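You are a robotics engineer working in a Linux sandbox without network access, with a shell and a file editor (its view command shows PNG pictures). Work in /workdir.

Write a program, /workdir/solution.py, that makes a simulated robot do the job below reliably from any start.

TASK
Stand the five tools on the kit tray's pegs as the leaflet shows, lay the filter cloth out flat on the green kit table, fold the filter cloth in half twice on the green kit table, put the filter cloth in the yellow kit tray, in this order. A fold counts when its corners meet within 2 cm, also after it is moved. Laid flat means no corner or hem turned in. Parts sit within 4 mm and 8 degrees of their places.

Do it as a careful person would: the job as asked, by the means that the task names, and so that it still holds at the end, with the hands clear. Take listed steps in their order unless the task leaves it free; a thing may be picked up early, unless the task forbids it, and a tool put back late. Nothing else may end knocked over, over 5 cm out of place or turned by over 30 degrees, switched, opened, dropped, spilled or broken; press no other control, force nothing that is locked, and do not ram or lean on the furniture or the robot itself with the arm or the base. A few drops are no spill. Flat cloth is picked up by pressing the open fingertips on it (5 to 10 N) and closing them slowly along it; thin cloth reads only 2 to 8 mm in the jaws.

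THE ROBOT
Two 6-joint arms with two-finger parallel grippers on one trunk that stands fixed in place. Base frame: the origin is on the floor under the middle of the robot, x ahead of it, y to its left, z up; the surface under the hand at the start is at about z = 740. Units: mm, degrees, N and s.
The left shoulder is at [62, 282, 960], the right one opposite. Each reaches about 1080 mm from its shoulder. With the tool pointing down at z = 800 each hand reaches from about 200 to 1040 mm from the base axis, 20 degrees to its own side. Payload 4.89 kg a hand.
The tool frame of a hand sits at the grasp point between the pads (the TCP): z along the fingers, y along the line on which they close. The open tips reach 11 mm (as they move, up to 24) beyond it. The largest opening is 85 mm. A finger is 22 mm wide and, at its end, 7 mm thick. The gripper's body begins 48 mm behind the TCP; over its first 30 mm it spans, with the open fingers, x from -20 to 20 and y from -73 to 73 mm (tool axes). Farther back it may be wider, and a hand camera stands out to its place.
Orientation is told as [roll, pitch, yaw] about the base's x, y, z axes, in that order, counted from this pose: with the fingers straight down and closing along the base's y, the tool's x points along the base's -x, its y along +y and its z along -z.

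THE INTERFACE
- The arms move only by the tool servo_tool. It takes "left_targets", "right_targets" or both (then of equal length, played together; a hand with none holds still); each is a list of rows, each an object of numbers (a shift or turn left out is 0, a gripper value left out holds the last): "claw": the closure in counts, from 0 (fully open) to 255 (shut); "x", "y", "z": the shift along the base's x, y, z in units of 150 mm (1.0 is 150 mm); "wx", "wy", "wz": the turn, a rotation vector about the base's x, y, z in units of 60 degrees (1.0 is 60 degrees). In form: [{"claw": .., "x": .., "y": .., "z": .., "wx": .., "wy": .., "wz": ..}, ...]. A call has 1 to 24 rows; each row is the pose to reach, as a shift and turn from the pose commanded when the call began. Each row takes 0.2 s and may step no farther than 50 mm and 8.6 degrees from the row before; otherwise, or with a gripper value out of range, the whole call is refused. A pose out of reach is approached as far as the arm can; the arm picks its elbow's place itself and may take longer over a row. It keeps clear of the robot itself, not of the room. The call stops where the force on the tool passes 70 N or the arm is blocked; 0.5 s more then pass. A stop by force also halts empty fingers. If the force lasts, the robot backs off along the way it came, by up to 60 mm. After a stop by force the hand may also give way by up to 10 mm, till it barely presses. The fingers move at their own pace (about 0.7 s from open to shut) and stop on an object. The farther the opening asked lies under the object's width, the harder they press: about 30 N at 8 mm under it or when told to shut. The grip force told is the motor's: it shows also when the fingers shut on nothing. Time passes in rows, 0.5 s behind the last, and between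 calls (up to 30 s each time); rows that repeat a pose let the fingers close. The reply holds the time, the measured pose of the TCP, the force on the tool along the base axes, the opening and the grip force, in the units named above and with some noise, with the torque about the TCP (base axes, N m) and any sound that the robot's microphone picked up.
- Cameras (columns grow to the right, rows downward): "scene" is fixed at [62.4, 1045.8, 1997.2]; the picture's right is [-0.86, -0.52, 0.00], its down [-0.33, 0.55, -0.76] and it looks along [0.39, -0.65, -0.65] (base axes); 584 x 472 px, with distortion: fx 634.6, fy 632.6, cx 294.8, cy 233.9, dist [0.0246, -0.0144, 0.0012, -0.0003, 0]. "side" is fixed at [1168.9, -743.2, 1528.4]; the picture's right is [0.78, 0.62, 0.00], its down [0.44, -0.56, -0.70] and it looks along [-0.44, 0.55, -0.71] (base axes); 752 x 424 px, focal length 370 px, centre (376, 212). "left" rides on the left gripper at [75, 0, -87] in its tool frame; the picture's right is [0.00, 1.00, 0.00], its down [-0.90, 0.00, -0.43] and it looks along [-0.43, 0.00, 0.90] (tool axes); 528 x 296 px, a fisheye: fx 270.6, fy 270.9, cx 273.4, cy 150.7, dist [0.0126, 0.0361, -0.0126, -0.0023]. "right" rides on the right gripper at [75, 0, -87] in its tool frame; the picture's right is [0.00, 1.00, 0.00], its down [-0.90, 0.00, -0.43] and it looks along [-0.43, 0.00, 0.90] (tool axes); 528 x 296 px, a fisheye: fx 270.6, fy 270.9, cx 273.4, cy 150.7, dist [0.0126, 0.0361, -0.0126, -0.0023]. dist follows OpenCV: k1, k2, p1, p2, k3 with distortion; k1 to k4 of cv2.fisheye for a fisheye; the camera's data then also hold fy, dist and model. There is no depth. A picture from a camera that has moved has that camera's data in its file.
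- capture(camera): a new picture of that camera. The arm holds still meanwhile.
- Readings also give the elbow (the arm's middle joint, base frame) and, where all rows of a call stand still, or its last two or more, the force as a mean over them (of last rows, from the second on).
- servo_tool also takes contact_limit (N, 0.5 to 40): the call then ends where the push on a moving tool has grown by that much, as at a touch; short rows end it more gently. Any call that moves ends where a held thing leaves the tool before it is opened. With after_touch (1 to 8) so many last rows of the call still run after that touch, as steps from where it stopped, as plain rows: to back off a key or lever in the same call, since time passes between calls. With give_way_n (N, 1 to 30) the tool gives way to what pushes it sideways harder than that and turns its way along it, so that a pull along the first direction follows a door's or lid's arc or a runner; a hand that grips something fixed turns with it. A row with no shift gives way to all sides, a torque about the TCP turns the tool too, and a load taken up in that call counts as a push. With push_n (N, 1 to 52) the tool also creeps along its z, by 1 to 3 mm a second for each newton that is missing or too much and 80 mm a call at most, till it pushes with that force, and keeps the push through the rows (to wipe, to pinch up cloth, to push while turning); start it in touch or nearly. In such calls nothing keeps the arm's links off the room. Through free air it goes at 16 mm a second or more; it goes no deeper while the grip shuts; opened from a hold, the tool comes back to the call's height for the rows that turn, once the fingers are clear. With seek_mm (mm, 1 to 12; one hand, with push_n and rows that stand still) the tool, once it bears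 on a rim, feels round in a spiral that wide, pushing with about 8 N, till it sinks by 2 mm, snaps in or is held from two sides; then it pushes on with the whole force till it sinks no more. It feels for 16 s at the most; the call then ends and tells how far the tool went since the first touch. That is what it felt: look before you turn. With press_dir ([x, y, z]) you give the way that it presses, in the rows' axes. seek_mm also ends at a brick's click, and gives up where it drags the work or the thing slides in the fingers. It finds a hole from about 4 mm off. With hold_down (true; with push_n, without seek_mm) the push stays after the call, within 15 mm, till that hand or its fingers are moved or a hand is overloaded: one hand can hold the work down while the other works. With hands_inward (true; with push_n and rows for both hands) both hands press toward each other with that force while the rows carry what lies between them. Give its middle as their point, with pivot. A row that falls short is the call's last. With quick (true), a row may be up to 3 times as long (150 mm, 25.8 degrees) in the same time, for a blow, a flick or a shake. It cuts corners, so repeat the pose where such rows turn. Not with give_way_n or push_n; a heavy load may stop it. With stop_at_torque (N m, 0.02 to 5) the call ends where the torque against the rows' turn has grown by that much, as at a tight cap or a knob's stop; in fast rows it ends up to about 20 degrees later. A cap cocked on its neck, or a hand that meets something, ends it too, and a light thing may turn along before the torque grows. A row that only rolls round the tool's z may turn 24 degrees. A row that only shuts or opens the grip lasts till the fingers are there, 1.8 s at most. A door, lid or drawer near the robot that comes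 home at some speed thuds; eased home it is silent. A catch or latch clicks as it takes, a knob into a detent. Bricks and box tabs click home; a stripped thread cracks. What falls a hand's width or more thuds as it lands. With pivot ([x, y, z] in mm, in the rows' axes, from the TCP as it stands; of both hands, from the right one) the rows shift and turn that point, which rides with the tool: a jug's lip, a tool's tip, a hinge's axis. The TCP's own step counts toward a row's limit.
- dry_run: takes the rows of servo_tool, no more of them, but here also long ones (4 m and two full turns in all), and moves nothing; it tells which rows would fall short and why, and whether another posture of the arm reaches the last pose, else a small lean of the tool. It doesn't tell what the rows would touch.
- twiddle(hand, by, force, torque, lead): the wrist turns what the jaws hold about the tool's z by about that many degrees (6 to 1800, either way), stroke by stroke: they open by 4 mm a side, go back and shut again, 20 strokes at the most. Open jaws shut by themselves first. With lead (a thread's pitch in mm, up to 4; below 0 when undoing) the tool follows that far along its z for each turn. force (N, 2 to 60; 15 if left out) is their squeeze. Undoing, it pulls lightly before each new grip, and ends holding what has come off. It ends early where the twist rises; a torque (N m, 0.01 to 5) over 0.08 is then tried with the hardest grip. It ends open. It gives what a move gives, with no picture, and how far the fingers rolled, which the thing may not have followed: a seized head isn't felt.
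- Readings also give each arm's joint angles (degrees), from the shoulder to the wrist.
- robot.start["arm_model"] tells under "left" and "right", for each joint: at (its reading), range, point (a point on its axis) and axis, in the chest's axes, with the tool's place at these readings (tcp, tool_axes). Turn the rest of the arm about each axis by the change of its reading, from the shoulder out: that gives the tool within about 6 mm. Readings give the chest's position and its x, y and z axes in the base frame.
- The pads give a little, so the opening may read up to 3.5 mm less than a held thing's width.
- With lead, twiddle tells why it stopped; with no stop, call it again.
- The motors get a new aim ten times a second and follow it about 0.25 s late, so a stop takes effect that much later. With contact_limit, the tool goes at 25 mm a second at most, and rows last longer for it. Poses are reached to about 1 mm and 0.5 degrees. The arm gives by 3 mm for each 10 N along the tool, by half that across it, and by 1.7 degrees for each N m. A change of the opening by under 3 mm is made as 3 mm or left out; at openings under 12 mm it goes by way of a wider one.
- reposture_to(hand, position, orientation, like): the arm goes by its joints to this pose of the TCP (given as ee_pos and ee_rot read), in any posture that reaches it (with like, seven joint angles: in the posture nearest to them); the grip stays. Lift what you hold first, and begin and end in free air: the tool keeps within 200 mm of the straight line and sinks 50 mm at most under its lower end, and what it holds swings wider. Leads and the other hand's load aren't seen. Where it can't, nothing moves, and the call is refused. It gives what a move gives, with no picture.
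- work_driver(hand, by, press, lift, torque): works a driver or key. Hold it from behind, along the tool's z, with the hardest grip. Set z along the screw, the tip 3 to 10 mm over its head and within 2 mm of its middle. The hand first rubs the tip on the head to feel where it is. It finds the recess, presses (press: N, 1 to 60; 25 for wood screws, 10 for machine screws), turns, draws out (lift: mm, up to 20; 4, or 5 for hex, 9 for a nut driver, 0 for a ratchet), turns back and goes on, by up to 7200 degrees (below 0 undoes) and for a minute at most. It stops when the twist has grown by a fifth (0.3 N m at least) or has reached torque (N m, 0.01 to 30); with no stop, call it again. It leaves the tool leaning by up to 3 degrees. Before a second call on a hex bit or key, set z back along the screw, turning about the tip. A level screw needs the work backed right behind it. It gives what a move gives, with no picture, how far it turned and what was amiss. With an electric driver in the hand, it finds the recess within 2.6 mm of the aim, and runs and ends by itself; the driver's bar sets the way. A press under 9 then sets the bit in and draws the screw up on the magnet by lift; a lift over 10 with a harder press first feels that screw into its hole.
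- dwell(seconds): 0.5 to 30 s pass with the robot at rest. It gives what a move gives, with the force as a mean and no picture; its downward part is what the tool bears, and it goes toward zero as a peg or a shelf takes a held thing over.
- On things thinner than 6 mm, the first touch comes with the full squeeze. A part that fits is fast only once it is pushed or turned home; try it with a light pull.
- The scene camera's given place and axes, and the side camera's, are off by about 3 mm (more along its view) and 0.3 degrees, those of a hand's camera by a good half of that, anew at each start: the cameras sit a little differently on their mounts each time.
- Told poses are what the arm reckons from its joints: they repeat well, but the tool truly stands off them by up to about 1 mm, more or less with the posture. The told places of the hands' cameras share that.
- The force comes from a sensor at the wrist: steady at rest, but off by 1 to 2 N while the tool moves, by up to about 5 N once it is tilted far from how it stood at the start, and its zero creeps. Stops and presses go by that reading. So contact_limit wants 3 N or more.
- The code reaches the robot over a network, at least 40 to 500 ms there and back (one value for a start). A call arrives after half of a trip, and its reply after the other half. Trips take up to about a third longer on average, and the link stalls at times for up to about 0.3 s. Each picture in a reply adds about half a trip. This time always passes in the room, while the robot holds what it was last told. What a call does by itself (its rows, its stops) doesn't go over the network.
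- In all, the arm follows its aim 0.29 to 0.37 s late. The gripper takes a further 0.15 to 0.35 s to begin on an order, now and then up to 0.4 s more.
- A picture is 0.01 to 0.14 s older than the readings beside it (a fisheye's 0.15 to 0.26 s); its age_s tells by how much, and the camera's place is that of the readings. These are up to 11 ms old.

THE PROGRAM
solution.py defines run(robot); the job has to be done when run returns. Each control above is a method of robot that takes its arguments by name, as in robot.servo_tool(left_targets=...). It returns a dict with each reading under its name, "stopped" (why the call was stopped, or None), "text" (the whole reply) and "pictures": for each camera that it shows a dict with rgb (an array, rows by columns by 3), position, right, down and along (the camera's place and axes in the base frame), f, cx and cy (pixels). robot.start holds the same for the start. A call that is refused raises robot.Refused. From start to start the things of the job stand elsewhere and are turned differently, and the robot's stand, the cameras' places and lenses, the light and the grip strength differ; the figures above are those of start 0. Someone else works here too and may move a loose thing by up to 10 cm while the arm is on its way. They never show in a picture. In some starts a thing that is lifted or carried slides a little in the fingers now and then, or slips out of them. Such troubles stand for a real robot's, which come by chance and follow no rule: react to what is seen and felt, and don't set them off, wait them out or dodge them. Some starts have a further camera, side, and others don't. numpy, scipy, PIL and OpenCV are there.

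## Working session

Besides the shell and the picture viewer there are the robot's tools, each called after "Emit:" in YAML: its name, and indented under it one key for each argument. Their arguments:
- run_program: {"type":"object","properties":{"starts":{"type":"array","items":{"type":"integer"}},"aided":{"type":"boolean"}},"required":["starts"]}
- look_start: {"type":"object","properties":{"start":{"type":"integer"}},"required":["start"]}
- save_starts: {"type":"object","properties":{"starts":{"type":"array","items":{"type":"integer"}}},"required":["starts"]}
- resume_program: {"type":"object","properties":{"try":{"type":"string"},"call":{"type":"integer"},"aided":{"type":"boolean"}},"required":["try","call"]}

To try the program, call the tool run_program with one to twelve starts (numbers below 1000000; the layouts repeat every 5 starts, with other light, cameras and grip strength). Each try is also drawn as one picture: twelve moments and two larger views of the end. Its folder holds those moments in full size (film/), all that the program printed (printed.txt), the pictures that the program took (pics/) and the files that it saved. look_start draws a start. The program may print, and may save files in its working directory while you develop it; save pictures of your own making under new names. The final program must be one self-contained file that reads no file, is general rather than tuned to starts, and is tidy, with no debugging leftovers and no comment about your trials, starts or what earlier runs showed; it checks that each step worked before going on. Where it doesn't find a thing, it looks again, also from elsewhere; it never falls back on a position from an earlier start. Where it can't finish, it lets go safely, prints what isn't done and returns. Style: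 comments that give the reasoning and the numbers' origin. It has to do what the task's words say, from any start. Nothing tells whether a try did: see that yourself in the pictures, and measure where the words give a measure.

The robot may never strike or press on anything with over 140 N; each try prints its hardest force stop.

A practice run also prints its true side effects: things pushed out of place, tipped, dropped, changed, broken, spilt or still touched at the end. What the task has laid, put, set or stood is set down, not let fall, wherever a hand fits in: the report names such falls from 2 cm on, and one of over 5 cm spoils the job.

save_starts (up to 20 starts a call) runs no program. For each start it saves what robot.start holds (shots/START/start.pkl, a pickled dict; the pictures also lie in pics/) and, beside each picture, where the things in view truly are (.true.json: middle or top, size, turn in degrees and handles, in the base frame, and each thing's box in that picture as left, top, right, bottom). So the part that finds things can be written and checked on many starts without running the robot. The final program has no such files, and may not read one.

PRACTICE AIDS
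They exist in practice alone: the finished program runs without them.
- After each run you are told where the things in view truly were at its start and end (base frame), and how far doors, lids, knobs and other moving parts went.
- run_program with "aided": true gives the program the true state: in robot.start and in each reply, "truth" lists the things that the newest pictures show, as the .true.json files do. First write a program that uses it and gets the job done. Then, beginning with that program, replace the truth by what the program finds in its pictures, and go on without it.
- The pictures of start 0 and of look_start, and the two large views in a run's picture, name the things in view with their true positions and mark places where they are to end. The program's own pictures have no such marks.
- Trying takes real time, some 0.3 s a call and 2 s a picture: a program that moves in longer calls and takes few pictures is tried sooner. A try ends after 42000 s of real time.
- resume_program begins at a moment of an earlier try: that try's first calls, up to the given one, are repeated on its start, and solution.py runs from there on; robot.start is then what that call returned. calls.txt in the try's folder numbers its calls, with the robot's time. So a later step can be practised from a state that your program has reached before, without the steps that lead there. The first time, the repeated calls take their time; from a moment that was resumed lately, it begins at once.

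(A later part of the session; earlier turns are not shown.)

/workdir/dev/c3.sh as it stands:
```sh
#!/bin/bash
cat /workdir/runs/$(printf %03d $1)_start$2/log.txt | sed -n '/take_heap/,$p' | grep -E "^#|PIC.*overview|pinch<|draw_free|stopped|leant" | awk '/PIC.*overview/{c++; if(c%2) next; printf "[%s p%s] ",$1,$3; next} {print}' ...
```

Emit:
run_program:
  starts: [15]

```text
start 15: the program ran to its end; ended at 3548 s after 1772 calls; force stops 44, the hardest at 84 N; side effects: none; picture: runs/089_start15/film.png
truly, at the start (base frame, mm): crevice tool middle [763.0, 327.0, 807.0], turned -56.0 degrees; blower cone middle [661.0, 285.0, 792.0], turned -100.0 degrees; dusting brush middle [749.0, 252.0, 778.0], turned -87.0 degrees; stepped adaptor middle [661.0, 145.0, 781.0], turned -68.0 degrees; upholstery tool middle [760.0, 167.0, 777.0], turned -64.0 degrees; filter cloth middle [940.0, 253.0, 772.0], its own corners [[887.0, 219.0, 749.0], [941.0, 145.0, 749.0], [999.0, 251.0, 765.0], [958.0, 372.0, 774.0]], 19% lying open; green kit table top [965.0, -100.0, 740.0], turned -90.0 degrees; yellow kit tray top [762.0, -425.0, 744.0], turned -90.0 degrees; kit tray middle [805.0, -425.0, 755.0], turned -90.0 degrees
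truly, at the end (base frame, mm): crevice tool middle [918.0, -325.0, 811.0], turned -90.0 degrees; blower cone middle [918.0, -369.0, 796.0], turned -98.0 degrees; dusting brush middle [918.0, -423.0, 782.0], turned -12.0 degrees; stepped adaptor middle [918.0, -477.0, 785.0], turned -73.0 degrees; upholstery tool middle [917.0, -523.0, 781.0], turned -90.0 degrees; filter cloth middle [768.0, 9.0, 743.0], its own corners [[606.0, -149.0, 741.0], [899.0, -166.0, 741.0], [911.0, 105.0, 759.0], [661.0, 204.0, 741.0]], 88% lying open; green kit table top [965.0, -100.0, 740.0], turned -90.0 degrees; yellow kit tray top [762.0, -425.0, 744.0], turned -90.0 degrees; kit tray middle [805.0, -425.0, 755.0], turned -90.0 degrees
```

```bash
cd /workdir; W=170 dev/c3.sh 89 15 | head -230
```

```text
# heap bare 0.0
138 t297/502 draw_free<lift_out L [913.6,298.6,435.8] [0,-16,-8] g2.4/35
# bin [962.3 253.1  10.6] [ -3.3 125.9 -10.6]
# bin [959. 379.   0.] [0. 0. 0.]
[162 p33] # folds 0 excess [ -20.4 -178. ] fill 1.038 flaws [1306, 1601, 831, 612] [718.2 -58.1 104. ] 0
  plan (1481, [804, -30], [785, -239], 1, 0, None)
[177 p37] # folds 0 excess [  -1.4 -140.9] fill 0.880 flaws [4703, 9981, 748, 1192] [804.1 -49.2  93.4] 0
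  plan (1790, [666, 21], [852, -233], -1, 180, None)
184 t397/876 stretch<lay_open L [701.3,125.0,345.3] [0,0,-90] g2.4/34 R [701.4,-177.4,345.4] [0,0,-90] g8.8/32 TOUCH
[194 p41] # folds 0 excess [-18.1 -40.4] fill 0.936 flaws [1768, 2484, 2661, 64] [742.2 -39.7  70.7] 615
  plan (741, [629, 137], [920, 83], 1, 0, 293.0)
# filter cloth: the arms would touch each other
[204 p47] # folds 0 excess [-18.2 -44.1] fill 0.946 flaws [1619, 2088, 2758, 68] [745.  -40.5  71.3] 463
  plan (1079, [629, 137], [920, 83], 1, 0, 293.0)
# filter cloth: the arms would touch each other
[214 p53] # folds 0 excess [-16.9 -43.4] fill 0.941 flaws [1682, 2198, 2765, 68] [743.9 -40.9  70.8] 519
  plan (1571, [629, 137], [920, 83], 1, 0, 293.0)
[229 p57] # folds 0 excess [ 3.4 -2. ] fill 0.998 flaws [68, 200, 105, 622] [769.7 -17.5  81.6] 46
# draw in [20.  0.] {'left': ([904., 122.]), 'right': ([ 868., -184.])}
[237 p59] # folds 0 excess [2.9 2.4] fill 1.000 flaws [87, 61, 103, 104] [788.1 -18.6  81.7] 0
[245 p61] # slid [ 0.5 -2.3  0. ] 263.99993896484375 353.99993896484375
249 t539/1226 take_edge<take_side L [595.1,183.2,0.9] [60,-5,-97] g46.9/3 R [594.7,-139.0,6.3] [-60,-5,97] g52.1/0 stops so far: 1, the hardest at 81 N the force on the t
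# filter cloth: the force on the tool passed its limit at 81 N (the readings are from after the stop); the commanded pose is now the measured one
[261 p67] # folds 0 excess [  2. -29.] fill 1.007 flaws [22, 46, 98, 114] [739.  24.  90.] 377
# draw in [41.5  0. ] {'left': ([846., 178.]), 'right': ([ 846., -128.])}
[269 p69] # folds 0 excess [4. 3.] fill 1.000 flaws [62, 58, 75, 112] [763.   22.9  90. ] 63
[277 p71] # slid [0.5 0.2 0. ] 262.0 356.0
281 t602/1342 take_edge<take_side L [586.5,186.7,26.5] [60,-4,-97] g45.1/0 R [595.7,-136.7,1.7] [-60,-5,97] g50.0/0 stops so far: 2, the hardest at 84 N the force on the 
# filter cloth: the force on the tool passed its limit at 84 N (the readings are from after the stop); the commanded pose is now the measured one
[293 p77] # folds 0 excess [  4.  -28.9] fill 0.998 flaws [26, 27, 85, 63] [739.   25.1  90. ] 410
# draw in [42.  0.] {'left': ([846., 180.]), 'right': ([ 846., -126.])}
[301 p79] # folds 0 excess [2.4 4.4] fill 1.000 flaws [51, 35, 118, 134] [763.8  24.   90.2] 133
[309 p81] # slid [1.9 1.1 0.1] 267.0413818359375 355.7598571777344
317 t672/1464 take_edge<take_side L [594.9,186.4,1.8] [60,-5,-97] g48.3/0 R [587.1,-134.7,26.2] [-60,-4,97] g45.1/0 stops so far: 3, the hardest at 84 N the force on the 
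# filter cloth: the force on the tool passed its limit at 82 N (the readings are from after the stop); the commanded pose is now the measured one
[329 p89] # folds 0 excess [  3.3 -26.7] fill 1.000 flaws [70, 40, 71, 85] [738.9  25.6  90.5] 518
# draw in [40.  0.] {'left': ([844., 182.]), 'right': ([ 848., -124.])}
[337 p91] # folds 0 excess [2.5 2.9] fill 1.002 flaws [50, 39, 126, 134] [763.1  25.8  90. ] 111
[345 p93] # slid [0.5 0.4 0.5] 266.07470703125 354.90948486328125
349 t736/1580 take_edge<take_side L [587.9,184.3,26.7] [60,-4,-97] g45.1/0 R [596.8,-137.2,1.9] [-60,-4,97] g52.1/0 stops so far: 4, the hardest at 84 N the force on the 
# filter cloth: the force on the tool passed its limit at 80 N (the readings are from after the stop); the commanded pose is now the measured one
[361 p99] # folds 0 excess [  3.3 -26.9] fill 1.001 flaws [19, 57, 104, 82] [739.   24.4  90.5] 464
# draw in [39.5  0. ] {'left': ([846., 180.]), 'right': ([ 848., -126.])}
[369 p101] # folds 0 excess [2.5 3.3] fill 1.000 flaws [66, 55, 96, 131] [761.4  24.6  90.6] 49
[377 p103] # slid [ 3.  -0.1  0. ] 266.0 354.0
381 t799/1693 take_edge<take_side L [594.2,185.7,1.9] [59,-5,-97] g46.5/5 R [594.5,-137.7,1.1] [-60,-5,97] g47.9/0 stops so far: 5, the hardest at 84 N the force on the t
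# filter cloth: the force on the tool passed its limit at 79 N (the readings are from after the stop); the commanded pose is now the measured one
[393 p109] # folds 0 excess [  4. -29.] fill 1.001 flaws [18, 36, 66, 86] [739.  23.  90.] 374
# draw in [42.5  0. ] {'left': ([848., 178.]), 'right': ([ 846., -128.])}
[401 p111] # folds 0 excess [2.7 2.8] fill 1.002 flaws [52, 85, 95, 132] [764.8  23.9  90.2] 107
[409 p113] # slid [ 0.5 -0.5  0.1] 264.06500244140625 354.8263854980469
417 t872/1814 take_edge<take_side L [594.3,183.8,0.9] [60,-4,-97] g45.8/5 R [595.7,-138.5,2.2] [-60,-5,97] g50.8/0 stops so far: 6, the hardest at 84 N the force on the t
# filter cloth: the force on the tool passed its limit at 78 N (the readings are from after the stop); the commanded pose is now the measured one
[429 p121] # folds 0 excess [  2.8 -26.7] fill 1.005 flaws [46, 31, 78, 98] [738.2  24.   90.3] 545
# draw in [40.2  0. ] {'left': ([846., 180.]), 'right': ([ 846., -128.])}
[437 p123] # folds 0 excess [3.8 3.8] fill 1.002 flaws [61, 51, 94, 108] [761.4  23.8  90.6] 183
[445 p125] # slid [2.7 0.3 0. ] 265.99993896484375 355.99993896484375
449 t934/1929 take_edge<take_side L [594.2,187.5,1.6] [59,-5,-97] g45.8/3 R [595.5,-136.1,3.1] [-60,-5,97] g52.1/1 stops so far: 7, the hardest at 84 N the force on the t
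# filter cloth: the force on the tool passed its limit at 79 N (the readings are from after the stop); the commanded pose is now the measured one
[461 p131] # folds 0 excess [  4. -29.] fill 0.998 flaws [10, 46, 74, 94] [741.  25.  90.] 206
# draw in [41.8  0. ] {'left': ([848., 180.]), 'right': ([ 846., -128.])}
[469 p133] # folds 0 excess [3.9 3.5] fill 0.999 flaws [68, 22, 83, 124] [763.3  24.9  90. ] 112
[477 p135] # slid [2.8 0.2 0. ] 266.0 356.0
481 t996/2042 take_edge<take_side L [594.2,187.6,1.3] [60,-5,-97] g46.5/5 R [593.9,-137.6,0.7] [-60,-4,97] g46.5/5 stops so far: 8, the hardest at 84 N the force on the t
# filter cloth: the force on the tool passed its limit at 80 N (the readings are from after the stop); the commanded pose is now the measured one
[493 p141] # folds 0 excess [  2.2 -25.7] fill 1.004 flaws [26, 114, 85, 83] [739.3  26.   90. ] 552
# draw in [39.8  0. ] {'left': ([848., 180.]), 'right': ([ 848., -126.])}
[501 p143] # folds 0 excess [2.2 5. ] fill 1.000 flaws [54, 28, 105, 111] [762.   25.9  90. ] 146
[509 p145] # slid [ 2.  -0.1  0.6] 269.1501159667969 356.120849609375
513 t1056/2143 take_edge<take_side L [594.7,184.0,0.9] [59,-4,-97] g45.8/4 R [594.7,-138.4,0.0] [-60,-4,97] g45.8/4 stops so far: 9, the hardest at 84 N the force on the 
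# filter cloth: the force on the tool passed its limit at 80 N (the readings are from after the stop); the commanded pose is now the measured one
[525 p151] # folds 0 excess [  3.9 -27. ] fill 1.001 flaws [46, 37, 100, 64] [739.4  24.   90.6] 447
# draw in [37.8  0. ] {'left': ([846., 180.]), 'right': ([ 848., -126.])}
[533 p153] # folds 0 excess [3.4 3.6] fill 0.999 flaws [49, 90, 101, 95] [759.6  23.4  90.6] 96
[541 p155] # slid [ 2.8 -0.5  0. ] 264.0 354.0
545 t1118/2247 take_edge<take_side L [586.2,185.0,25.7] [60,-4,-97] g45.1/0 R [595.0,-137.9,2.3] [-60,-5,97] g50.0/0 stops so far: 10, the hardest at 84 N the force on th
# filter cloth: the force on the tool passed its limit at 82 N (the readings are from after the stop); the commanded pose is now the measured one
[557 p161] # folds 0 excess [  4.1 -28.4] fill 0.997 flaws [29, 40, 71, 75] [740.8  23.1  90.1] 243
# draw in [38.  0.] {'left': ([848., 178.]), 'right': ([ 850., -128.])}
[565 p163] # folds 0 excess [4.2 4.9] fill 0.998 flaws [63, 54, 83, 119] [758.6  23.8  90.6] 133
[573 p165] # slid [ 2.5 -0.9  0. ] 266.0 354.0
577 t1181/2362 take_edge<take_side L [594.3,185.6,4.8] [60,-4,-97] g51.4/0 R [594.2,-138.6,0.8] [-59,-5,97] g45.8/4 stops so far: 11, the hardest at 84 N the force on the
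# filter cloth: the force on the tool passed its limit at 79 N (the readings are from after the stop); the commanded pose is now the measured one
[589 p171] # folds 0 excess [  4. -27.] fill 1.003 flaws [50, 30, 86, 86] [740.  25.  90.] 373
# draw in [40.  0.] {'left': ([850., 180.]), 'right': ([ 848., -126.])}
[601 p175] # folds 0 excess [3.9 4.9] fill 0.996 flaws [39, 49, 110, 125] [764.  25.  90.] 111
[609 p177] # slid [0.  0.3 0. ] 263.08953857421875 355.9613952636719
613 t1251/2481 take_edge<take_side L [594.6,187.0,1.3] [59,-5,-97] g46.5/5 R [594.1,-137.3,0.6] [-59,-4,97] g45.8/4 stops so far: 12, the hardest at 84 N the force on the
# filter cloth: the force on the tool passed its limit at 81 N (the readings are from after the stop); the commanded pose is now the measured one
[625 p183] # folds 0 excess [  4.  -26.9] fill 1.001 flaws [14, 35, 75, 80] [738.   25.1  90. ] 594
# draw in [39.5  0. ] {'left': ([846., 182.]), 'right': ([ 846., -124.])}
[633 p185] # folds 0 excess [2.2 3.5] fill 1.005 flaws [82, 50, 130, 97] [761.3  26.   90. ] 148
[641 p187] # slid [1.5 0.1 0. ] 264.0 354.0
645 t1318/2578 take_edge<take_side L [594.6,185.0,1.5] [60,-5,-97] g46.9/4 R [594.9,-137.1,0.1] [-60,-4,97] g46.9/4 stops so far: 13, the hardest at 84 N the force on the
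# filter cloth: the force on the tool passed its limit at 82 N (the readings are from after the stop); the commanded pose is now the measured one
[657 p193] # folds 0 excess [  2.7 -26.9] fill 1.003 flaws [56, 56, 84, 88] [740.   24.4  90. ] 405
# draw in [40.  0.] {'left': ([848., 180.]), 'right': ([ 848., -126.])}
[665 p195] # folds 0 excess [3.9 3. ] fill 0.999 flaws [55, 36, 102, 95] [763.  25.  90.] 106
[673 p197] # slid [2.3 0.2 0.1] 266.5715026855469 355.9305114746094
# left far [868.7 203.2] [869.  206.9] 45 48
# in jaws 16.992789897044418 [843.  187.9]
# right far [ 868.8 -152.8] [ 877.  -142.8] -36 93
# in jaws 8.983705582974352 [ 856.  -123.8]
[688 p201] # folds 1 excess [4.9 1.4] fill 1.001 flaws [77, 66, 140, 127] [803.8  28.8  92.2] 0
[696 p203] # slid [ 1.3 -1.9 -0.7] 324.8117370605469 148.7237091064453
700 t1437/2836 take_edge<take_side L [595.6,-22.0,0.7] [60,-4,-97] g46.9/4 R [595.0,-127.9,-0.2] [-60,-4,97] g45.8/4 stops so far: 14, the hardest at 84 N the force on th
# filter cloth: the force on the tool passed its limit at 80 N (the readings are from after the stop); the commanded pose is now the measured one
[712 p209] # folds 1 excess [-23.9   2. ] fill 1.004 flaws [160, 113, 136, 40] [768.6 -81.2 179.2] 171
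# draw in [37.  0.] {'right': ([902., -78.])}
[719 p211] # folds 1 excess [8.2 1.9] fill 1.002 flaws [152, 123, 129, 18] [788.9 -80.5 179. ] 975
[727 p213] # slid [ 0.5 -0.   0. ] 324.0 148.0
731 t1499/2949 take_edge<take_side L [594.5,-20.9,1.1] [60,-5,-97] g46.9/4 R [595.1,-127.8,0.9] [-60,-4,97] g47.9/0 stops so far: 15, the hardest at 84 N the force on the
# filter cloth: the force on the tool passed its limit at 79 N (the readings are from after the stop); the commanded pose is now the measured one
[743 p219] # folds 1 excess [-24.    1.5] fill 1.010 flaws [142, 62, 46, 126] [769. -79.   0.] 154
# draw in [37.5  0. ] {'right': ([902., -78.])}
[750 p221] # folds 1 excess [8.  1.5] fill 1.005 flaws [26, 86, 130, 497] [787. -81. 180.] 1079
# draw in [20.  0.] {'right': ([ 946., -130.])}
[757 p223] # folds 1 excess [7.2 1.7] fill 1.002 flaws [153, 145, 90, 77] [809.  -88.1   1.4] 534
[765 p225] # slid [1.  0.1 0. ] 321.99993896484375 147.99996948242188
769 t1570/3095 take_edge<take_side L [594.2,-20.5,0.9] [60,-4,-97] g46.5/5 R [593.9,-128.0,0.8] [-60,-5,97] g46.5/3 stops so far: 16, the hardest at 84 N the force on the
# filter cloth: the force on the tool passed its limit at 82 N (the readings are from after the stop); the commanded pose is now the measured one
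[781 p231] # folds 1 excess [-28.    1.5] fill 1.008 flaws [138, 26, 6, 109] [771. -79.   0.] 7
# draw in [37.  0.] {'right': ([902., -78.])}
[788 p233] # folds 1 excess [8.  2.5] fill 0.999 flaws [92, 89, 129, 371] [788.6 -77.2 179.5] 975
# draw in [20.  0.] {'right': ([ 946., -126.])}
[795 p235] # folds 1 excess [7. 2.] fill 1.001 flaws [173, 607, 65, 97] [807.2 -82.8   1.4] 661
# filter cloth: the fold has come out askew
# heap bare 0.0
[819 p242] # folds 0 excess [ -42.2 -175.3] fill 1.037 flaws [828, 864, 1567, 1414] [746.7 -39.5  80.4] 0
  plan (738, [853, 74], [754, -201], 1, 0, 293.0)
[834 p246] # folds 0 excess [ -15.9 -125.7] fill 0.963 flaws [1370, 79, 1492, 2431] [829.7 -37.9  84.3] 0
  plan (1395, [770, 140], [726, -206], -1, 180, 352.0)
[850 p250] # folds 0 excess [-1.  -3.3] fill 0.994 flaws [65, 101, 130, 89] [786.6 -36.6  85.1] 0
[858 p252] # slid [-0.  -2.3  0. ] 263.99993896484375 353.99993896484375
862 t1768/3662 take_edge<take_side L [595.1,179.3,0.5] [59,-4,-97] g46.5/4 R [594.6,-139.3,5.6] [-60,-5,97] g52.1/0 stops so far: 17, the hardest at 84 N the force on the
# filter cloth: the force on the tool passed its limit at 79 N (the readings are from after the stop); the commanded pose is now the measured one
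[874 p258] # folds 0 excess [  1.8 -27. ] fill 1.000 flaws [49, 50, 101, 61] [739.4  20.5  90.4] 476
# draw in [40.  0.] {'left': ([846., 174.]), 'right': ([ 846., -132.])}
[882 p260] # folds 0 excess [2. 1.] fill 0.995 flaws [66, 86, 58, 82] [762.  22.  90.] 62
[890 p262] # slid [3.  0.7 0.7] 269.0587463378906 354.393310546875
[898 p264] # slid [1.  0.2 0. ] 264.0 354.0
902 t1849/3785 take_edge<take_side L [595.4,184.8,0.5] [59,-4,-97] g46.9/5 R [597.1,-135.8,1.7] [-60,-4,97] g51.1/4 stops so far: 18, the hardest at 84 N the force on the
# filter cloth: the force on the tool passed its limit at 76 N (the readings are from after the stop); the commanded pose is now the measured one
[914 p270] # folds 0 excess [  4. -29.] fill 0.997 flaws [42, 60, 78, 50] [741.  25.  90.] 223
# draw in [41.8  0. ] {'left': ([848., 178.]), 'right': ([ 844., -128.])}
[922 p272] # folds 0 excess [2. 3.] fill 0.998 flaws [37, 62, 98, 106] [763.  24.  90.] 114
[930 p274] # slid [2.8 0.2 0. ] 264.0 354.0
934 t1911/3884 take_edge<take_side L [593.9,185.4,1.5] [59,-5,-97] g46.5/5 R [593.6,-137.1,1.5] [-59,-5,97] g46.9/0 stops so far: 19, the hardest at 84 N the force on the
# filter cloth: the force on the tool passed its limit at 78 N (the readings are from after the stop); the commanded pose is now the measured one
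[946 p280] # folds 0 excess [  2. -29.] fill 0.997 flaws [6, 29, 66, 94] [741.  24.  90.] 201
# draw in [41.8  0. ] {'left': ([846., 176.]), 'right': ([ 846., -128.])}
[954 p282] # folds 0 excess [2. 1.] fill 1.002 flaws [66, 82, 70, 70] [764.  26.  90.] 46
[962 p284] # slid [2.2 0.2 0. ] 264.0 354.0
966 t1974/3971 take_edge<take_side L [594.2,184.1,1.7] [60,-5,-97] g46.9/5 R [595.7,-136.9,1.7] [-60,-5,97] g50.0/0 stops so far: 20, the hardest at 84 N the force on the
# filter cloth: the force on the tool passed its limit at 80 N (the readings are from after the stop); the commanded pose is now the measured one
[978 p290] # folds 0 excess [  4. -29.] fill 0.991 flaws [40, 54, 65, 70] [741.  23.  90.] 230
# draw in [41.8  0. ] {'left': ([846., 176.]), 'right': ([ 844., -130.])}
[986 p292] # folds 0 excess [2. 1.] fill 1.002 flaws [58, 58, 110, 77] [764.  24.  90.] 34
[994 p294] # slid [0.2 0.2 0. ] 266.0 354.0
998 t2038/4069 take_edge<take_side L [595.2,184.7,1.2] [59,-5,-97] g46.9/4 R [595.3,-136.5,3.1] [-60,-5,97] g52.5/1 stops so far: 21, the hardest at 84 N the force on the
# filter cloth: the force on the tool passed its limit at 79 N (the readings are from after the stop); the commanded pose is now the measured one
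[1010 p300] # folds 0 excess [  3. -27.] fill 0.999 flaws [30, 31, 116, 78] [738.   23.5  90. ] 577
# draw in [43.8  0. ] {'left': ([846., 176.]), 'right': ([ 844., -128.])}
[1018 p302] # folds 0 excess [2. 1.] fill 1.001 flaws [86, 66, 82, 82] [764.  24.  90.] 25
[1026 p304] # slid [ 2.2 -0.8  0. ] 264.0 356.0
1030 t2099/4167 take_edge<take_side L [594.9,183.8,1.2] [60,-4,-97] g46.9/4 R [594.2,-137.9,0.8] [-59,-5,97] g46.5/4 stops so far: 22, the hardest at 84 N the force on th
# filter cloth: the force on the tool passed its limit at 78 N (the readings are from after the stop); the commanded pose is now the measured one
[1042 p310] # folds 0 excess [  4. -29.] fill 0.992 flaws [14, 39, 82, 78] [741.  23.  90.] 238
# draw in [42.  0.] {'left': ([846., 176.]), 'right': ([ 846., -128.])}
[1050 p312] # folds 0 excess [2. 1.] fill 1.005 flaws [54, 97, 94, 114] [764.  24.  90.] 38
[1058 p314] # slid [2.5 1.2 0. ] 263.99993896484375 355.99993896484375
1062 t2163/4258 take_edge<take_side L [586.1,185.4,26.3] [60,-4,-97] g45.1/0 R [595.6,-135.0,2.4] [-60,-5,97] g51.1/0 stops so far: 23, the hardest at 84 N the force on t
# filter cloth: the force on the tool passed its limit at 82 N (the readings are from after the stop); the commanded pose is now the measured one
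[1074 p320] # folds 0 excess [  2. -29.] fill 0.999 flaws [14, 62, 78, 50] [741.  24.  90.] 244
# draw in [42.2  0. ] {'left': ([846., 178.]), 'right': ([ 846., -126.])}
[1082 p322] # folds 0 excess [4. 1.] fill 1.000 flaws [50, 74, 94, 101] [764.  25.  90.] 89
[1090 p324] # slid [2.2 0.2 0. ] 264.0 356.0
1094 t2226/4347 take_edge<take_side L [596.2,186.5,3.7] [60,-4,-97] g52.8/1 R [593.8,-136.6,0.9] [-60,-4,97] g46.9/5 stops so far: 24, the hardest at 84 N the force on th
# filter cloth: the force on the tool passed its limit at 79 N (the readings are from after the stop); the commanded pose is now the measured one
[1106 p330] # folds 0 excess [  4. -27.] fill 0.997 flaws [54, 38, 81, 86] [740.  25.  90.] 411
# draw in [40.  0.] {'left': ([846., 178.]), 'right': ([ 848., -126.])}
[1114 p332] # folds 0 excess [2.8 2.8] fill 0.998 flaws [59, 95, 59, 83] [762.3  26.2  90.3] 121
[1122 p334] # slid [2.5 0.8 0. ] 264.0 356.0
1130 t2296/4442 take_edge<take_side L [594.9,186.2,1.1] [59,-5,-97] g46.9/3 R [594.9,-135.8,4.2] [-60,-5,97] g53.2/0 stops so far: 25, the hardest at 84 N the force on th
# filter cloth: the force on the tool passed its limit at 80 N (the readings are from after the stop); the commanded pose is now the measured one
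[1142 p342] # folds 0 excess [  2. -29.] fill 1.005 flaws [34, 34, 78, 94] [739.  24.  90.] 420
# draw in [42.5  0. ] {'left': ([846., 176.]), 'right': ([ 844., -128.])}
[1150 p344] # folds 0 excess [2. 1.] fill 1.004 flaws [62, 70, 98, 86] [764.  26.  90.] 111
[1158 p346] # slid [ 0.5 -0.8  0. ] 264.0 356.0
1162 t2359/4537 take_edge<take_side L [593.6,184.6,2.2] [60,-4,-97] g46.5/4 R [594.5,-137.8,1.3] [-59,-5,97] g47.6/1 stops so far: 26, the hardest at 84 N the force on th
# filter cloth: the force on the tool passed its limit at 80 N (the readings are from after the stop); the commanded pose is now the measured one
[1174 p352] # folds 0 excess [  2. -27.] fill 1.005 flaws [26, 62, 66, 70] [738.  22.  90.] 579
# draw in [44.  0.] {'left': ([848., 176.]), 'right': ([ 842., -130.])}
[1182 p354] # folds 0 excess [2. 1.] fill 1.001 flaws [54, 90, 78, 94] [766.  24.  90.] 20
[1190 p356] # slid [0.5 0.2 0. ] 266.0 354.0
1194 t2420/4631 take_edge<take_side L [594.6,185.9,1.5] [59,-4,-97] g46.9/4 R [594.5,-137.3,1.3] [-59,-5,97] g47.9/0 stops so far: 27, the hardest at 84 N the force on th
# filter cloth: the force on the tool passed its limit at 80 N (the readings are from after the stop); the commanded pose is now the measured one
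[1206 p362] # folds 0 excess [  2. -27.] fill 1.002 flaws [26, 50, 86, 70] [738.  22.  90.] 582
# draw in [44.2  0. ] {'left': ([846., 174.]), 'right': ([ 842., -130.])}
[1214 p364] # folds 0 excess [3.7 2.7] fill 0.996 flaws [58, 80, 73, 78] [765.2  22.9  89.8] 33
[1222 p366] # slid [1.8 1.3 0. ] 264.0 354.0
1226 t2483/4746 take_edge<take_side L [595.0,187.3,6.3] [60,-6,-97] g52.5/0 R [594.2,-135.7,0.5] [-60,-4,97] g45.8/4 stops so far: 28, the hardest at 84 N the force on th
# filter cloth: the force on the tool passed its limit at 78 N (the readings are from after the stop); the commanded pose is now the measured one
[1238 p372] # folds 0 excess [  4. -29.] fill 0.996 flaws [34, 42, 82, 94] [741.  25.  90.] 172
# draw in [41.8  0. ] {'left': ([848., 176.]), 'right': ([ 846., -128.])}
[1246 p374] # folds 0 excess [2.1 2.9] fill 0.998 flaws [75, 56, 108, 94] [765.  26.  90.] 99
[1254 p376] # slid [1.2 1.1 0. ] 264.0 356.0
1258 t2545/4855 take_edge<take_side L [595.2,186.4,0.7] [59,-4,-97] g45.8/4 R [594.7,-135.7,0.6] [-60,-4,97] g46.9/5 stops so far: 29, the hardest at 84 N the force on th
# filter cloth: the force on the tool passed its limit at 82 N (the readings are from after the stop); the commanded pose is now the measured one
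[1270 p382] # folds 0 excess [ -0. -29.] fill 1.001 flaws [57, 34, 70, 62] [741.  23.  90.] 224
# draw in [42.  0.] {'left': ([848., 174.]), 'right': ([ 842., -130.])}
[1278 p384] # folds 0 excess [3.3 2.6] fill 0.998 flaws [77, 77, 70, 88] [764.7  24.3  89.5] 41
[1286 p386] # slid [ 2.5 -0.5  0. ] 264.0 354.0
1290 t2608/4963 take_edge<take_side L [594.4,185.4,1.3] [59,-4,-97] g45.8/5 R [594.2,-137.4,0.8] [-59,-5,97] g45.8/4 stops so far: 30, the hardest at 84 N the force on th
# filter cloth: the force on the tool passed its limit at 78 N (the readings are from after the stop); the commanded pose is now the measured one
[1302 p392] # folds 0 excess [  2. -27.] fill 1.003 flaws [26, 70, 86, 74] [738.  24.  90.] 579
# draw in [44.  0.] {'left': ([844., 178.]), 'right': ([ 846., -126.])}
[1310 p394] # folds 0 excess [0. 1.] fill 1.009 flaws [86, 78, 94, 86] [768.  27.  90.] 44
[1318 p396] # slid [ 1.5 -1.8  0. ] 264.0 356.0
1322 t2669/5073 take_edge<take_side L [594.9,180.4,1.0] [60,-4,-97] g46.5/4 R [594.7,-139.0,0.4] [-59,-4,97] g46.9/5 stops so far: 31, the hardest at 84 N the force on th
# filter cloth: the force on the tool passed its limit at 81 N (the readings are from after the stop); the commanded pose is now the measured one
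[1334 p402] # folds 0 excess [  2. -29.] fill 0.999 flaws [46, 34, 78, 58] [741.  20.  90.] 233
# draw in [41.5  0. ] {'left': ([846., 174.]), 'right': ([ 844., -132.])}
[1342 p404] # folds 0 excess [4. 1.] fill 0.998 flaws [34, 74, 70, 90] [764.  21.  90.] 36
[1350 p406] # slid [ 0.5 -0.8  0. ] 266.0 354.0
1354 t2732/5175 take_edge<take_side L [594.8,185.7,1.8] [59,-4,-97] g47.6/1 R [594.0,-137.1,1.2] [-59,-4,97] g46.5/3 stops so far: 32, the hardest at 84 N the force on th
# filter cloth: the force on the tool passed its limit at 80 N (the readings are from after the stop); the commanded pose is now the measured one
[1366 p412] # folds 0 excess [  2. -27.] fill 1.003 flaws [30, 50, 94, 54] [738.  24.  90.] 564
# draw in [44.  0.] {'left': ([846., 178.]), 'right': ([ 844., -128.])}
[1374 p414] # folds 0 excess [4. 1.] fill 1.000 flaws [50, 70, 86, 70] [764.  25.  90.] 97
```

```bash
cd /workdir; diff old/src_088/50_cloth.py src/50_cloth.py; grep -n -E "^(24[5-9]|25[0-2]|31[3-9]|66[0-9]|67[0-9]|68[0-3]) " runs/089_start15/log.txt | cut -c1-420; sed -n 1,289p src/10_base.py
```

```text
13a14,15
> # Cloth that is led down from that height comes to lie about this much farther ahead.
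> PULL = 14.0
17,18c19,20
< # At the table's edge the tips come this near to it, draw back by this much as they close, and keep this far from the sides.
< EDGE_GAP, EDGE_RETREAT, EDGE_INSET = 5.0, 4.0, 19.0
---
> # At the table's edge the tips come this near to it, and have drawn back by this much when they close.
> EDGE_GAP, EDGE_RETREAT = 5.0, 4.0
20c22,25
< EDGE_LEAN, EDGE_OPENING = 60.0, 66.0
---
> EDGE_LEAN, EDGE_OPENING = 60.0, 74.0
> # The lower fingertip's way there, as (back, height).  A drooping hem meets the pad end on and would buckle
> # if it were pushed straight up, so the pad keeps outside the arc in which that hem swings up.
> SCOOP = [(0, -32), (0, -26), (3, -20), (6, -14), (9, -7), (9, -2), (6.5, 1), (EDGE_RETREAT, 3)]
108c113
<         ways = {hand: [(above(spot - (75, 0), 130), rots[hand]), pose(hand, 50, -26)] for hand, spot in spots.items()}
---
>         ways = {hand: [(above(spot - (75, 0), 130), rots[hand]), pose(hand, 50, SCOOP[0][1])] for hand, spot in spots.items()}
110,111c115,117
<         # The lower finger draws back a little as it rises, as the cloth's edge does; else it would ruck up the lowest layer.
<         shares = np.clip(np.arange(-1, 17) / 15, 0, 1)
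---
>         # The fingers lag the arm by about a row.
>         gaps = np.linspace(EDGE_OPENING, 0, 19)
>         rows = list(zip(SCOOP + SCOOP[-1:] * len(gaps), gaps, [*gaps[1:], 0.0]))
113,115c119,120
<                    or rig.follow({hand: [pose(hand, 0, -26)] for hand in spots}, speed=90)
<                    or rig.play({hand: [(*pose(hand, EDGE_RETREAT * before, 29 * before - 26, EDGE_OPENING * (1 - before)), EDGE_OPENING * (1 - share))
<                                        for before, share in zip(shares, shares[1:])] for hand in spots}))
---
>                    or rig.follow({hand: [pose(hand, *SCOOP[0])] for hand in spots}, speed=90)
>                    or rig.play({hand: [(*pose(hand, *tip, before), gap) for tip, before, gap in rows] for hand in spots}))
244c249,250
<         The pinched hem hangs straight down.  A short way back sweeps it outward, and the fingers spread that slack too.
---
>         The pinched hem hangs straight down.  A short way back sweeps it outward, but leaves a pleat behind the fingers.
>         Just over the table they go ahead again, which pulls that out.
246,247c252,254
<         self.lead(self.station(self.middle() - SWEEP * heading(way), 5), speed=80)
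<         self.unpinch(SPAN + SWEEP + 6)
---
>         end = self.middle()
>         self.lead(self.station(end - SWEEP * heading(way), 5), self.station(end + PULL * heading(way), 4), speed=80)
>         self.unpinch(SPAN + 16)
291:245 PIC 61 right overview<take_side
293:246 t533/1216 take_edge<take_side L [521.9,179.2,129.5] [0,-8,-90] F[1,1,0] g73.5/0 R [522.0,-136.8,130.2] [0,-8,90] F[0,1,0] g73.8/0
294:247 t535/1218 take_edge<take_side L [552.1,182.0,8.2] [60,-4,-97] F[0,-1,-2] g73.5/0 R [552.1,-138.1,8.0] [-60,-4,97] F[2,2,-1] g73.8/0
295:248 t536/1219 take_edge<take_side L [603.1,182.2,7.3] [60,-4,-97] F[-1,-1,-3] g73.5/0 R [602.2,-139.0,8.1] [-60,-4,97] F[1,2,-2] g73.8/0
296:249 t539/1226 take_edge<take_side L [595.1,183.2,0.9] [60,-5,-97] F[4,-2,-16] g46.9/3 R [594.7,-139.0,6.3] [-60,-5,97] F[1,2,-1] g52.1/0 stops so far: 1, the hardest at 81 N stopped in row 7 (right hand): the force on the tool passed its limit at 81 N (the readings are from after the stop)
297:250 t540/1230 jaws<take_edge L [593.7,183.0,-0.6] [59,-4,-97] F[-3,-1,-22] g42.3/8 R [591.8,-139.1,3.0] [-59,-5,97] F[-5,2,-5] g41.3/4 stops so far: 1, the hardest at 81 N
298:251 t543/1234 take_edge<take_side L [520.9,180.1,134.4] [0,-8,-90] F[0,1,-1] g39.9/0 R [520.8,-136.7,128.7] [1,-8,90] F[1,0,-1] g39.9/0 stops so far: 1, the hardest at 81 N
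300:252 t546/1237 look_over<search L [729.7,199.7,289.5] [0,10,0] F[1,0,0] g85.0/0 R [729.6,-419.9,290.5] [0,10,0] F[0,1,0] g85.0/0 stops so far: 1, the hardest at 81 N
369:313 PIC 83 left gauge_box<follow_boxes
371:314 t666/1454 take_edge<take_side L [522.8,183.3,129.6] [0,-8,-90] F[0,1,0] g73.8/0 R [522.5,-134.5,130.4] [0,-8,90] F[0,1,0] g73.5/0 stops so far: 2, the hardest at 84 N
372:315 t669/1457 take_edge<take_side L [553.3,185.1,7.2] [60,-4,-97] F[-2,-2,-2] g73.8/0 R [553.1,-135.0,7.3] [-60,-4,97] F[2,2,-1] g73.5/0 stops so far: 2, the hardest at 84 N
373:316 t671/1458 take_edge<take_side L [603.3,185.2,7.9] [60,-4,-97] F[-1,-2,-3] g73.8/0 R [603.1,-134.1,6.9] [-60,-4,97] F[1,2,-2] g73.5/0 stops so far: 2, the hardest at 84 N
374:317 t672/1464 take_edge<take_side L [594.9,186.4,1.8] [60,-5,-97] F[2,-2,-6] g48.3/0 R [587.1,-134.7,26.2] [-60,-4,97] F[1,3,-1] g45.1/0 stops so far: 3, the hardest at 84 N stopped in row 7 (left hand): the force on the tool passed its limit at 82 N (the readings are from after the stop)
375:318 t674/1469 jaws<take_edge L [591.8,185.3,2.3] [59,-4,-97] F[-10,-1,-9] g41.6/6 R [587.0,-134.7,26.2] [-60,-4,97] F[1,2,-1] g39.9/0 stops so far: 3, the hardest at 84 N
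376:319 t676/1475 take_edge<take_side L [523.2,182.6,133.2] [0,-8,-90] F[0,1,0] g39.5/0 R [523.2,-133.3,130.7] [0,-8,90] F[0,0,-1] g39.9/0 stops so far: 3, the hardest at 84 N
770:660 t1345/2617 rise<slide L [888.2,180.6,76.9] [0,0,-90] F[0,0,-1] g0.0/28 R [887.8,-126.3,75.5] [0,0,-90] F[0,0,-1] g0.0/23 stops so far: 13, the hardest at 84 N
771:661 t1348/2620 park<overview L [579.6,460.1,249.8] [0,0,0] F[0,0,-1] g0.0/28 stops so far: 13, the hardest at 84 N
772:662 t1350/2622 overview<advance R [748.2,-71.7,280.4] [0,14,-30] F[1,0,0] g0.0/23 stops so far: 13, the hardest at 84 N
773:663 PIC 194 right overview<advance
774:664 t1353/2625 overview<advance R [747.8,117.9,280.7] [2,-4,30] F[1,0,-1] g0.0/23 stops so far: 13, the hardest at 84 N
775:665 PIC 195 right overview<advance
777:666 t1358/2632 slide<take_side L [656.1,180.8,28.9] [0,-8,-90] F[0,1,-1] g0.0/28 R [657.0,-132.3,29.7] [0,-8,90] F[0,0,0] g0.0/23 stops so far: 13, the hardest at 84 N
778:667 t1360/2644 press<slide L [616.7,181.1,26.9] [0,-8,-90] F[1,1,5] g0.0/28 R [617.1,-132.1,26.6] [0,-8,90] F[2,0,6] g0.0/22 stops so far: 13, the hardest at 84 N
779:668 t1362/2648 rise<slide L [615.0,180.9,78.9] [0,-8,-90] F[0,1,-1] g0.0/28 R [616.1,-131.8,78.2] [0,-8,90] F[1,-1,-1] g0.0/22 stops so far: 13, the hardest at 84 N
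780:669 t1365/2650 park<overview L [580.4,459.8,250.1] [0,0,0] F[0,0,-2] g0.0/29 stops so far: 13, the hardest at 84 N
781:670 t1369/2654 overview<take_side R [746.2,-70.6,280.2] [0,14,-30] F[0,0,0] g0.0/23 stops so far: 13, the hardest at 84 N
782:671 PIC 196 right overview<take_side
783:672 t1371/2657 overview<take_side R [746.4,119.8,279.9] [2,-4,30] F[1,0,-1] g0.0/23 stops so far: 13, the hardest at 84 N
784:673 PIC 197 right overview<take_side
786:674 t1375/2662 take_edge<take_side L [522.2,184.2,129.9] [0,-8,-90] F[0,1,-1] g74.5/0 R [521.4,-133.8,130.4] [0,-8,90] F[0,0,-1] g74.5/0 stops so far: 13, the hardest at 84 N
787:675 t1378/2664 take_edge<take_side L [552.5,185.8,7.3] [60,-4,-97] F[-2,-1,-2] g74.5/0 R [552.4,-136.4,7.3] [-60,-4,97] F[1,2,-2] g74.5/0 stops so far: 13, the hardest at 84 N
788:676 t1379/2665 take_edge<take_side L [602.6,186.1,8.2] [60,-4,-97] F[-2,-1,-4] g74.5/0 R [601.9,-135.9,7.3] [-60,-4,97] F[1,2,-2] g74.5/0 stops so far: 13, the hardest at 84 N
789:677 t1384/2684 take_edge<take_side L [573.4,187.0,15.9] [61,-4,-97] F[-1,-2,0] g2.1/35 R [572.3,-137.2,15.7] [-60,-4,97] F[2,2,1] g2.1/34 stops so far: 13, the hardest at 84 N
790:678 t1387/2706 lead<fold L [726.7,187.3,159.1] [0,-8,-90] F[0,1,-1] g1.8/34 R [726.0,-137.5,158.5] [0,-8,90] F[0,1,-1] g2.1/35 stops so far: 13, the hardest at 84 N
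791:679 PIC 198 left far_corner<fold
794:680 PIC 199 right far_corner<fold
797:681 t1390/2730 lead<fold L [842.9,194.2,37.0] [0,-8,-90] F[0,1,-1] g1.8/34 R [856.1,-129.9,37.3] [0,-8,90] F[0,0,0] g2.1/35 stops so far: 13, the hardest at 84 N
798:682 t1391/2738 jaws<sweep_off L [842.9,194.2,36.7] [0,-8,-90] F[0,1,-1] g21.7/0 R [856.0,-129.9,37.0] [0,-8,90] F[0,0,-1] g22.0/0 stops so far: 13, the hardest at 84 N
799:683 t1393/2744 sweep_off<fold L [885.2,194.3,84.3] [0,-8,-90] F[0,1,-1] g21.7/0 R [898.1,-130.1,84.6] [0,-8,90] F[0,0,-1] g22.0/0 stops so far: 13, the hardest at 84 N
import collections
import copy
import functools
import itertools

import cv2
import numpy as np
from scipy import ndimage, optimize, sparse
from scipy.sparse import csgraph
from scipy.spatial.transform import Rotation

# --------------------------------------------------------------------------
# The robot: geometry, moves and pictures.  Units: mm, degrees, N.
# --------------------------------------------------------------------------
HANDS = ("left", "right")
SIDE = {"left": 1.0, "right": -1.0}
OTHER = {"left": "right", "right": "left"}
UP = np.array([0.0, 0.0, 1.0])
TABLE_Z = 740.0
# Link lengths, as robot.start["arm_model"] gives them.
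ARM_BASE = np.array([60.0, 420.0, 960.0])
UPPER_ARM, FOREARM, WRIST_SIDE, WRIST_LINK, WRIST_TO_TCP = 425.0, 392.0, 134.0, 100.0, 242.0
# The tool's axes at orientation [0, 0, 0], and the hand camera in the tool's frame.
TOOL_AXES = np.diag([-1.0, 1.0, -1.0])
CAMERA_IN_TOOL = np.array([75.0, 0.0, -87.0])
CAMERA_AXES = np.array([[0.0, 1.0, 0.0], [-0.903, 0.0, -0.43], [-0.43, 0.0, 0.903]])
MAX_GAP = 85.2
# Above the 1 to 2 N by which the force reading is off in motion.
TOUCH = 5.0


class Trouble(Exception):
    """A step did not work out; the caller looks again and retries."""


class Beyond(Trouble):
    """A thing is out of sight or of reach, which trying again will hardly mend."""


def unit(v):
    v = np.asarray(v, float)
    return v / max(np.linalg.norm(v), 1e-9)


def dist(a, b):
    return float(np.linalg.norm(np.subtract(a, b)))


def heading(angle):
    return np.array([np.cos(np.radians(angle)), np.sin(np.radians(angle))])


def bearing(v):
    return float(np.degrees(np.arctan2(v[1], v[0])))


def left_of(v):
    return np.array([-v[1], v[0]])


def wrap(angle, period=360.0):
    return (angle + period / 2) % period - period / 2


def above(xy, height):
    """The point that lies so high over the table."""
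    return np.array([xy[0], xy[1], TABLE_Z + height])


def facing(yaw, lean=0.0, toward=None):
    """Fingers down and yawed, then swung by `lean` to point toward a bearing."""
    axis = -left_of(heading(yaw if toward is None else toward))
    return (Rotation.from_rotvec(np.r_[axis, 0.0] * lean, degrees=True)
            * Rotation.from_euler("z", yaw, degrees=True))


def yawed(angle):
    return Rotation.from_euler("z", angle, degrees=True)


def yaw_of(rot):
    """A hand's yaw, read off the line on which its fingers close."""
    return wrap(bearing(rot.apply([0.0, 1.0, 0.0])) - 90)


def between(first, second, share):
    """The pose (position, rotation) part of the way from one pose to another."""
    turn = (second[1] * first[1].inv()).as_rotvec()
    return first[0] + (second[0] - first[0]) * share, Rotation.from_rotvec(turn * share) * first[1]


def poses_along(way):
    """The poses through some waypoints, at most 25 mm and 12 degrees apart."""
    for first, second in zip(way, way[1:]):
        steps = max(dist(first[0], second[0]) / 25, np.degrees((second[1] * first[1].inv()).magnitude()) / 12)
        for share in np.linspace(0, 1, 2 + int(steps)):
            yield between(first, second, share)


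def tool_axes(rot):
    return rot.as_matrix() @ TOOL_AXES


def tip_reach(gap):
    """How far the tips stand beyond the TCP: they swing on 57 mm links, 11 mm open to 24 shut."""
    return 24.0 - 57.0 + np.sqrt(57.0 ** 2 - (gap / 2 - 6.3) ** 2)


def tips_at(point, rot, gap=0.0):
    """The pose with the fingertips to both sides of a point and their lowest edge at its height."""
    axes = tool_axes(rot)
    return point + (11 * abs(axes[2, 0]) + (gap / 2 + 7) * abs(axes[2, 1])) * UP - tip_reach(gap) * axes[:, 2], rot


def arm_base(hand):
    return ARM_BASE * [1.0, SIDE[hand], 1.0]


def outward(hand, point):
    """The bearing of a point from the arm's own base."""
    return bearing(np.asarray(point)[:2] - arm_base(hand)[:2])


def posture(hand, pos, rot):
    """The wrist's middle, the way in which the link behind it points, and the bearing of the arm's plane."""
    along = tool_axes(rot)[:, 2]
    wrist = pos - WRIST_TO_TCP * along
    aside = np.degrees(np.arcsin(min(WRIST_SIDE / dist(wrist[:2], arm_base(hand)[:2]), 1.0)))
    plane = outward(hand, wrist) + SIDE[hand] * aside
    return wrist, np.cross(along, np.r_[heading(plane + 90), 0.0]), plane


def reach_margin(hand, pos, rot):
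    """By how many mm the arm, elbow up, is short of being stretched; below 0 if it can't get there."""
    axes, base = tool_axes(rot), arm_base(hand)
    wrist, link, plane = posture(hand, pos, rot)
    roll = np.degrees(np.arctan2(link @ axes[:, 1], -link @ axes[:, 0]))
    # Stay 20 degrees off the wrist's singularity and inside the last joint's 175 degrees.
    if dist(wrist[:2], base[:2]) < 2 * WRIST_SIDE or np.linalg.norm(link) < 0.34 or abs(roll) > 168:
        return -1000.0
    joint = wrist - WRIST_LINK * unit(link) - base
    return UPPER_ARM + FOREARM - float(np.hypot(joint[:2] @ heading(plane), joint[2]))


def within_reach(hand, pos, rot, margin=6.0):
    """The rotation, leaned away from the arm's base by as little as it takes to reach pos."""
    axis = np.r_[-left_of(heading(outward(hand, pos))), 0.0]
    leaning = (Rotation.from_rotvec(axis * lean, degrees=True) * rot for lean in range(0, 70, 2))
    return next((r for r in leaning if reach_margin(hand, pos, r) > margin), rot)


def reaching(hand, point, rot, gap=0.0):
    """As tips_at, with the hand leaned outward by as much as the reach asks."""
    axis = np.r_[-left_of(heading(outward(hand, point))), 0.0]
    for lean in range(0, 70, 2):
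        pose = tips_at(point, Rotation.from_rotvec(axis * lean, degrees=True) * rot, gap)
        if reach_margin(hand, *pose) > 8:
            return pose
    raise Beyond(f"the {hand} hand does not reach that far")


def hand_spheres(pos, rot, gap):
    """Centres and radii of spheres that stand for fingers, links, body, camera and wrist."""
    tip, half = tip_reach(gap), gap / 2
    finger = [(6, half + 3.5, tip - 4, 5), (6, half + 6, tip - 22, 8), (4, half + 12, tip - 42, 14),
              (0, half / 2 + 36, -48, 18), (0, 42, -72, 22)]
    parts = np.array([(sx * x, sy * y, z, r) for x, y, z, r in finger for sx in (1, -1) for sy in (1, -1)]
                     + [(0, 0, -70, 22), (0, 0, -115, 40), (82, 0, -101, 26)] + [(0, 0, z, 44) for z in (-165, -220, -270)])
    return pos + parts[:, :3] @ tool_axes(rot).T, parts[:, 3]


def arms_apart(left, right, gap=MAX_GAP):
    """The least distance between the arms at two poses; the wrist's housings are 80 mm thick."""
    spheres = []
    for hand, (pos, rot) in zip(HANDS, (left, right)):
        centres, radii = hand_spheres(pos, rot, gap)
        wrist, link, plane = posture(hand, pos, rot)
        housings = wrist + np.array([(50, 0), (100, 0), (130, 0), (100, 67), (100, 134)]) @ [
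            -unit(link), np.r_[SIDE[hand] * heading(plane + 90), 0.0]]
        spheres.append((np.vstack([centres, housings]), np.r_[radii, [42.0] * len(housings)]))
    (first, first_radii), (second, second_radii) = spheres
    return float((np.linalg.norm(first[:, None] - second, axis=-1) - first_radii[:, None] - second_radii).min())


class Rig:
    """The two arms, commanded in absolute poses."""

    def __init__(self, robot):
        self.robot = robot
        self.state = robot.start
        # Rows count from the pose last commanded, so that is kept here.
        self.aim = {hand: (self.pos(hand), self.rot(hand)) for hand in HANDS}
        self.mount_error = {hand: np.zeros(6) for hand in HANDS}

    def pos(self, hand):
        return np.array(self.state[hand + "_ee_pos"], float)

    def rot(self, hand):
        return Rotation.from_euler("xyz", self.state[hand + "_ee_rot"], degrees=True)

    def gap(self, hand):
        return float(self.state[hand + "_finger_gap"])

    def squeeze(self, hand):
        return float(self.state[hand + "_grasp_force"])

    def force(self, hand):
        return np.array(self.state[hand + "_contact_force"], float)

    def steady_force(self, hand):
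        self.state = self.robot.dwell(seconds=1.0)
        return self.force(hand)

    def tips(self, hand):
        return self.pos(hand) + tip_reach(self.gap(hand)) * tool_axes(self.rot(hand))[:, 2]

    def picture(self, hand):
        return Picture(self.robot.capture(camera=hand)["pictures"][hand], self.gap(hand), self.mount_error[hand])

    def play(self, rows, **options):
        """Run rows of (position, rotation, opening or None) per hand; gives why they stopped, or None."""
        for first in range(0, len(next(iter(rows.values()))), 24):
            targets = {}
            for hand, poses in rows.items():
                origin, turned = self.aim[hand]
                targets[hand + "_targets"] = part = []
                for pos, rot, gap in poses[first:first + 24]:
                    step = np.r_[(pos - origin) / 150.0, (rot * turned.inv()).as_rotvec(degrees=True) / 60.0]
                    part.append(dict(zip(("x", "y", "z", "wx", "wy", "wz"), map(float, step))))
                    if gap is not None:
                        part[-1]["claw"] = float(np.clip(255.0 * (1.0 - gap / MAX_GAP), 0.0, 255.0))
            try:
                self.state = self.robot.servo_tool(**targets, **options)
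            except self.robot.Refused as refusal:
                raise Trouble(f"a move was refused: {refusal}") from refusal
            stopped = self.state["stopped"]
            for hand, poses in rows.items():
                pos, rot, _ = poses[first:first + 24][-1]
                # After a stop, a press or a row that fell short, the robot aims at where it stands.
                miss = dist(pos, self.pos(hand)) + 60 * (rot * self.rot(hand).inv()).magnitude()
                give = 1.5 + 0.6 * np.linalg.norm(self.force(hand))
                lost = self.state["stopped"] or miss > give or "push_n" in options
                self.aim[hand] = (self.pos(hand), self.rot(hand)) if lost else (pos, rot)
                if miss > 15 and "push_n" not in options:
                    stopped = stopped or f"the {hand} hand fell short"
            if stopped:
                return stopped
        return None

    def closest(self, paths):
        """How near the arms come to each other on their way, as far as that is under 100 mm."""
        count = max(map(len, paths.values()))
        stages = list(zip(*([self.aim[hand], *paths.get(hand, [self.aim[hand]] * count)] for hand in HANDS)))
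        least = 100.0
        for first, second in zip(stages, stages[1:]):
            for share in np.linspace(1, 0, 1 + int(max(dist(a[0], b[0]) for a, b in zip(first, second)) / 35), endpoint=False):
                left, right = (between(a, b, share) for a, b in zip(first, second))
                if dist(left[0][:2], right[0][:2]) < 400:
                    least = min(least, arms_apart(left, right))
        return least

    def follow(self, paths, speed=240.0, gap=None, **options):
        """Take each hand through its (position, rotation) waypoints, the hands in step."""
        if self.closest(paths) < min(arms_apart(*map(self.aim.get, HANDS)) - 2, 0.0):
            raise Trouble("the arms would touch each other")
        rows = {hand: [] for hand in paths}
        last = {hand: self.aim[hand] for hand in paths}
        most_turn = 24.0 if options.get("quick") else 8.2
        for stage in zip(*paths.values()):
            goals = {hand: (np.asarray(pos, float), rot) for hand, (pos, rot) in zip(paths, stage)}
            count = int(np.ceil(max(max(dist(pos, last[hand][0]) / (0.2 * speed),
                                        np.degrees((rot * last[hand][1].inv()).magnitude()) / most_turn)
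                                    for hand, (pos, rot) in goals.items()) - 1e-6))
            for hand, goal in goals.items():
                rows[hand] += [(*between(last[hand], goal, i / count), gap) for i in range(1, count + 1)]
            last = goals
        rows = {hand: poses or [(*last[hand], gap)] for hand, poses in rows.items()}
        return self.play(rows, **options)

    def move(self, hand, pos, rot=None, **options):
        return self.follow({hand: [(pos, self.aim[hand][1] if rot is None else rot)]}, **options)

    def shift(self, hand, by, **options):
        return self.move(hand, self.aim[hand][0] + by, **options)

    def jaws(self, gaps):
        """Open or shut fingers; such a row lasts until they are there."""
        self.play({hand: [(*self.aim[hand], gap)] for hand, gap in gaps.items()})
```

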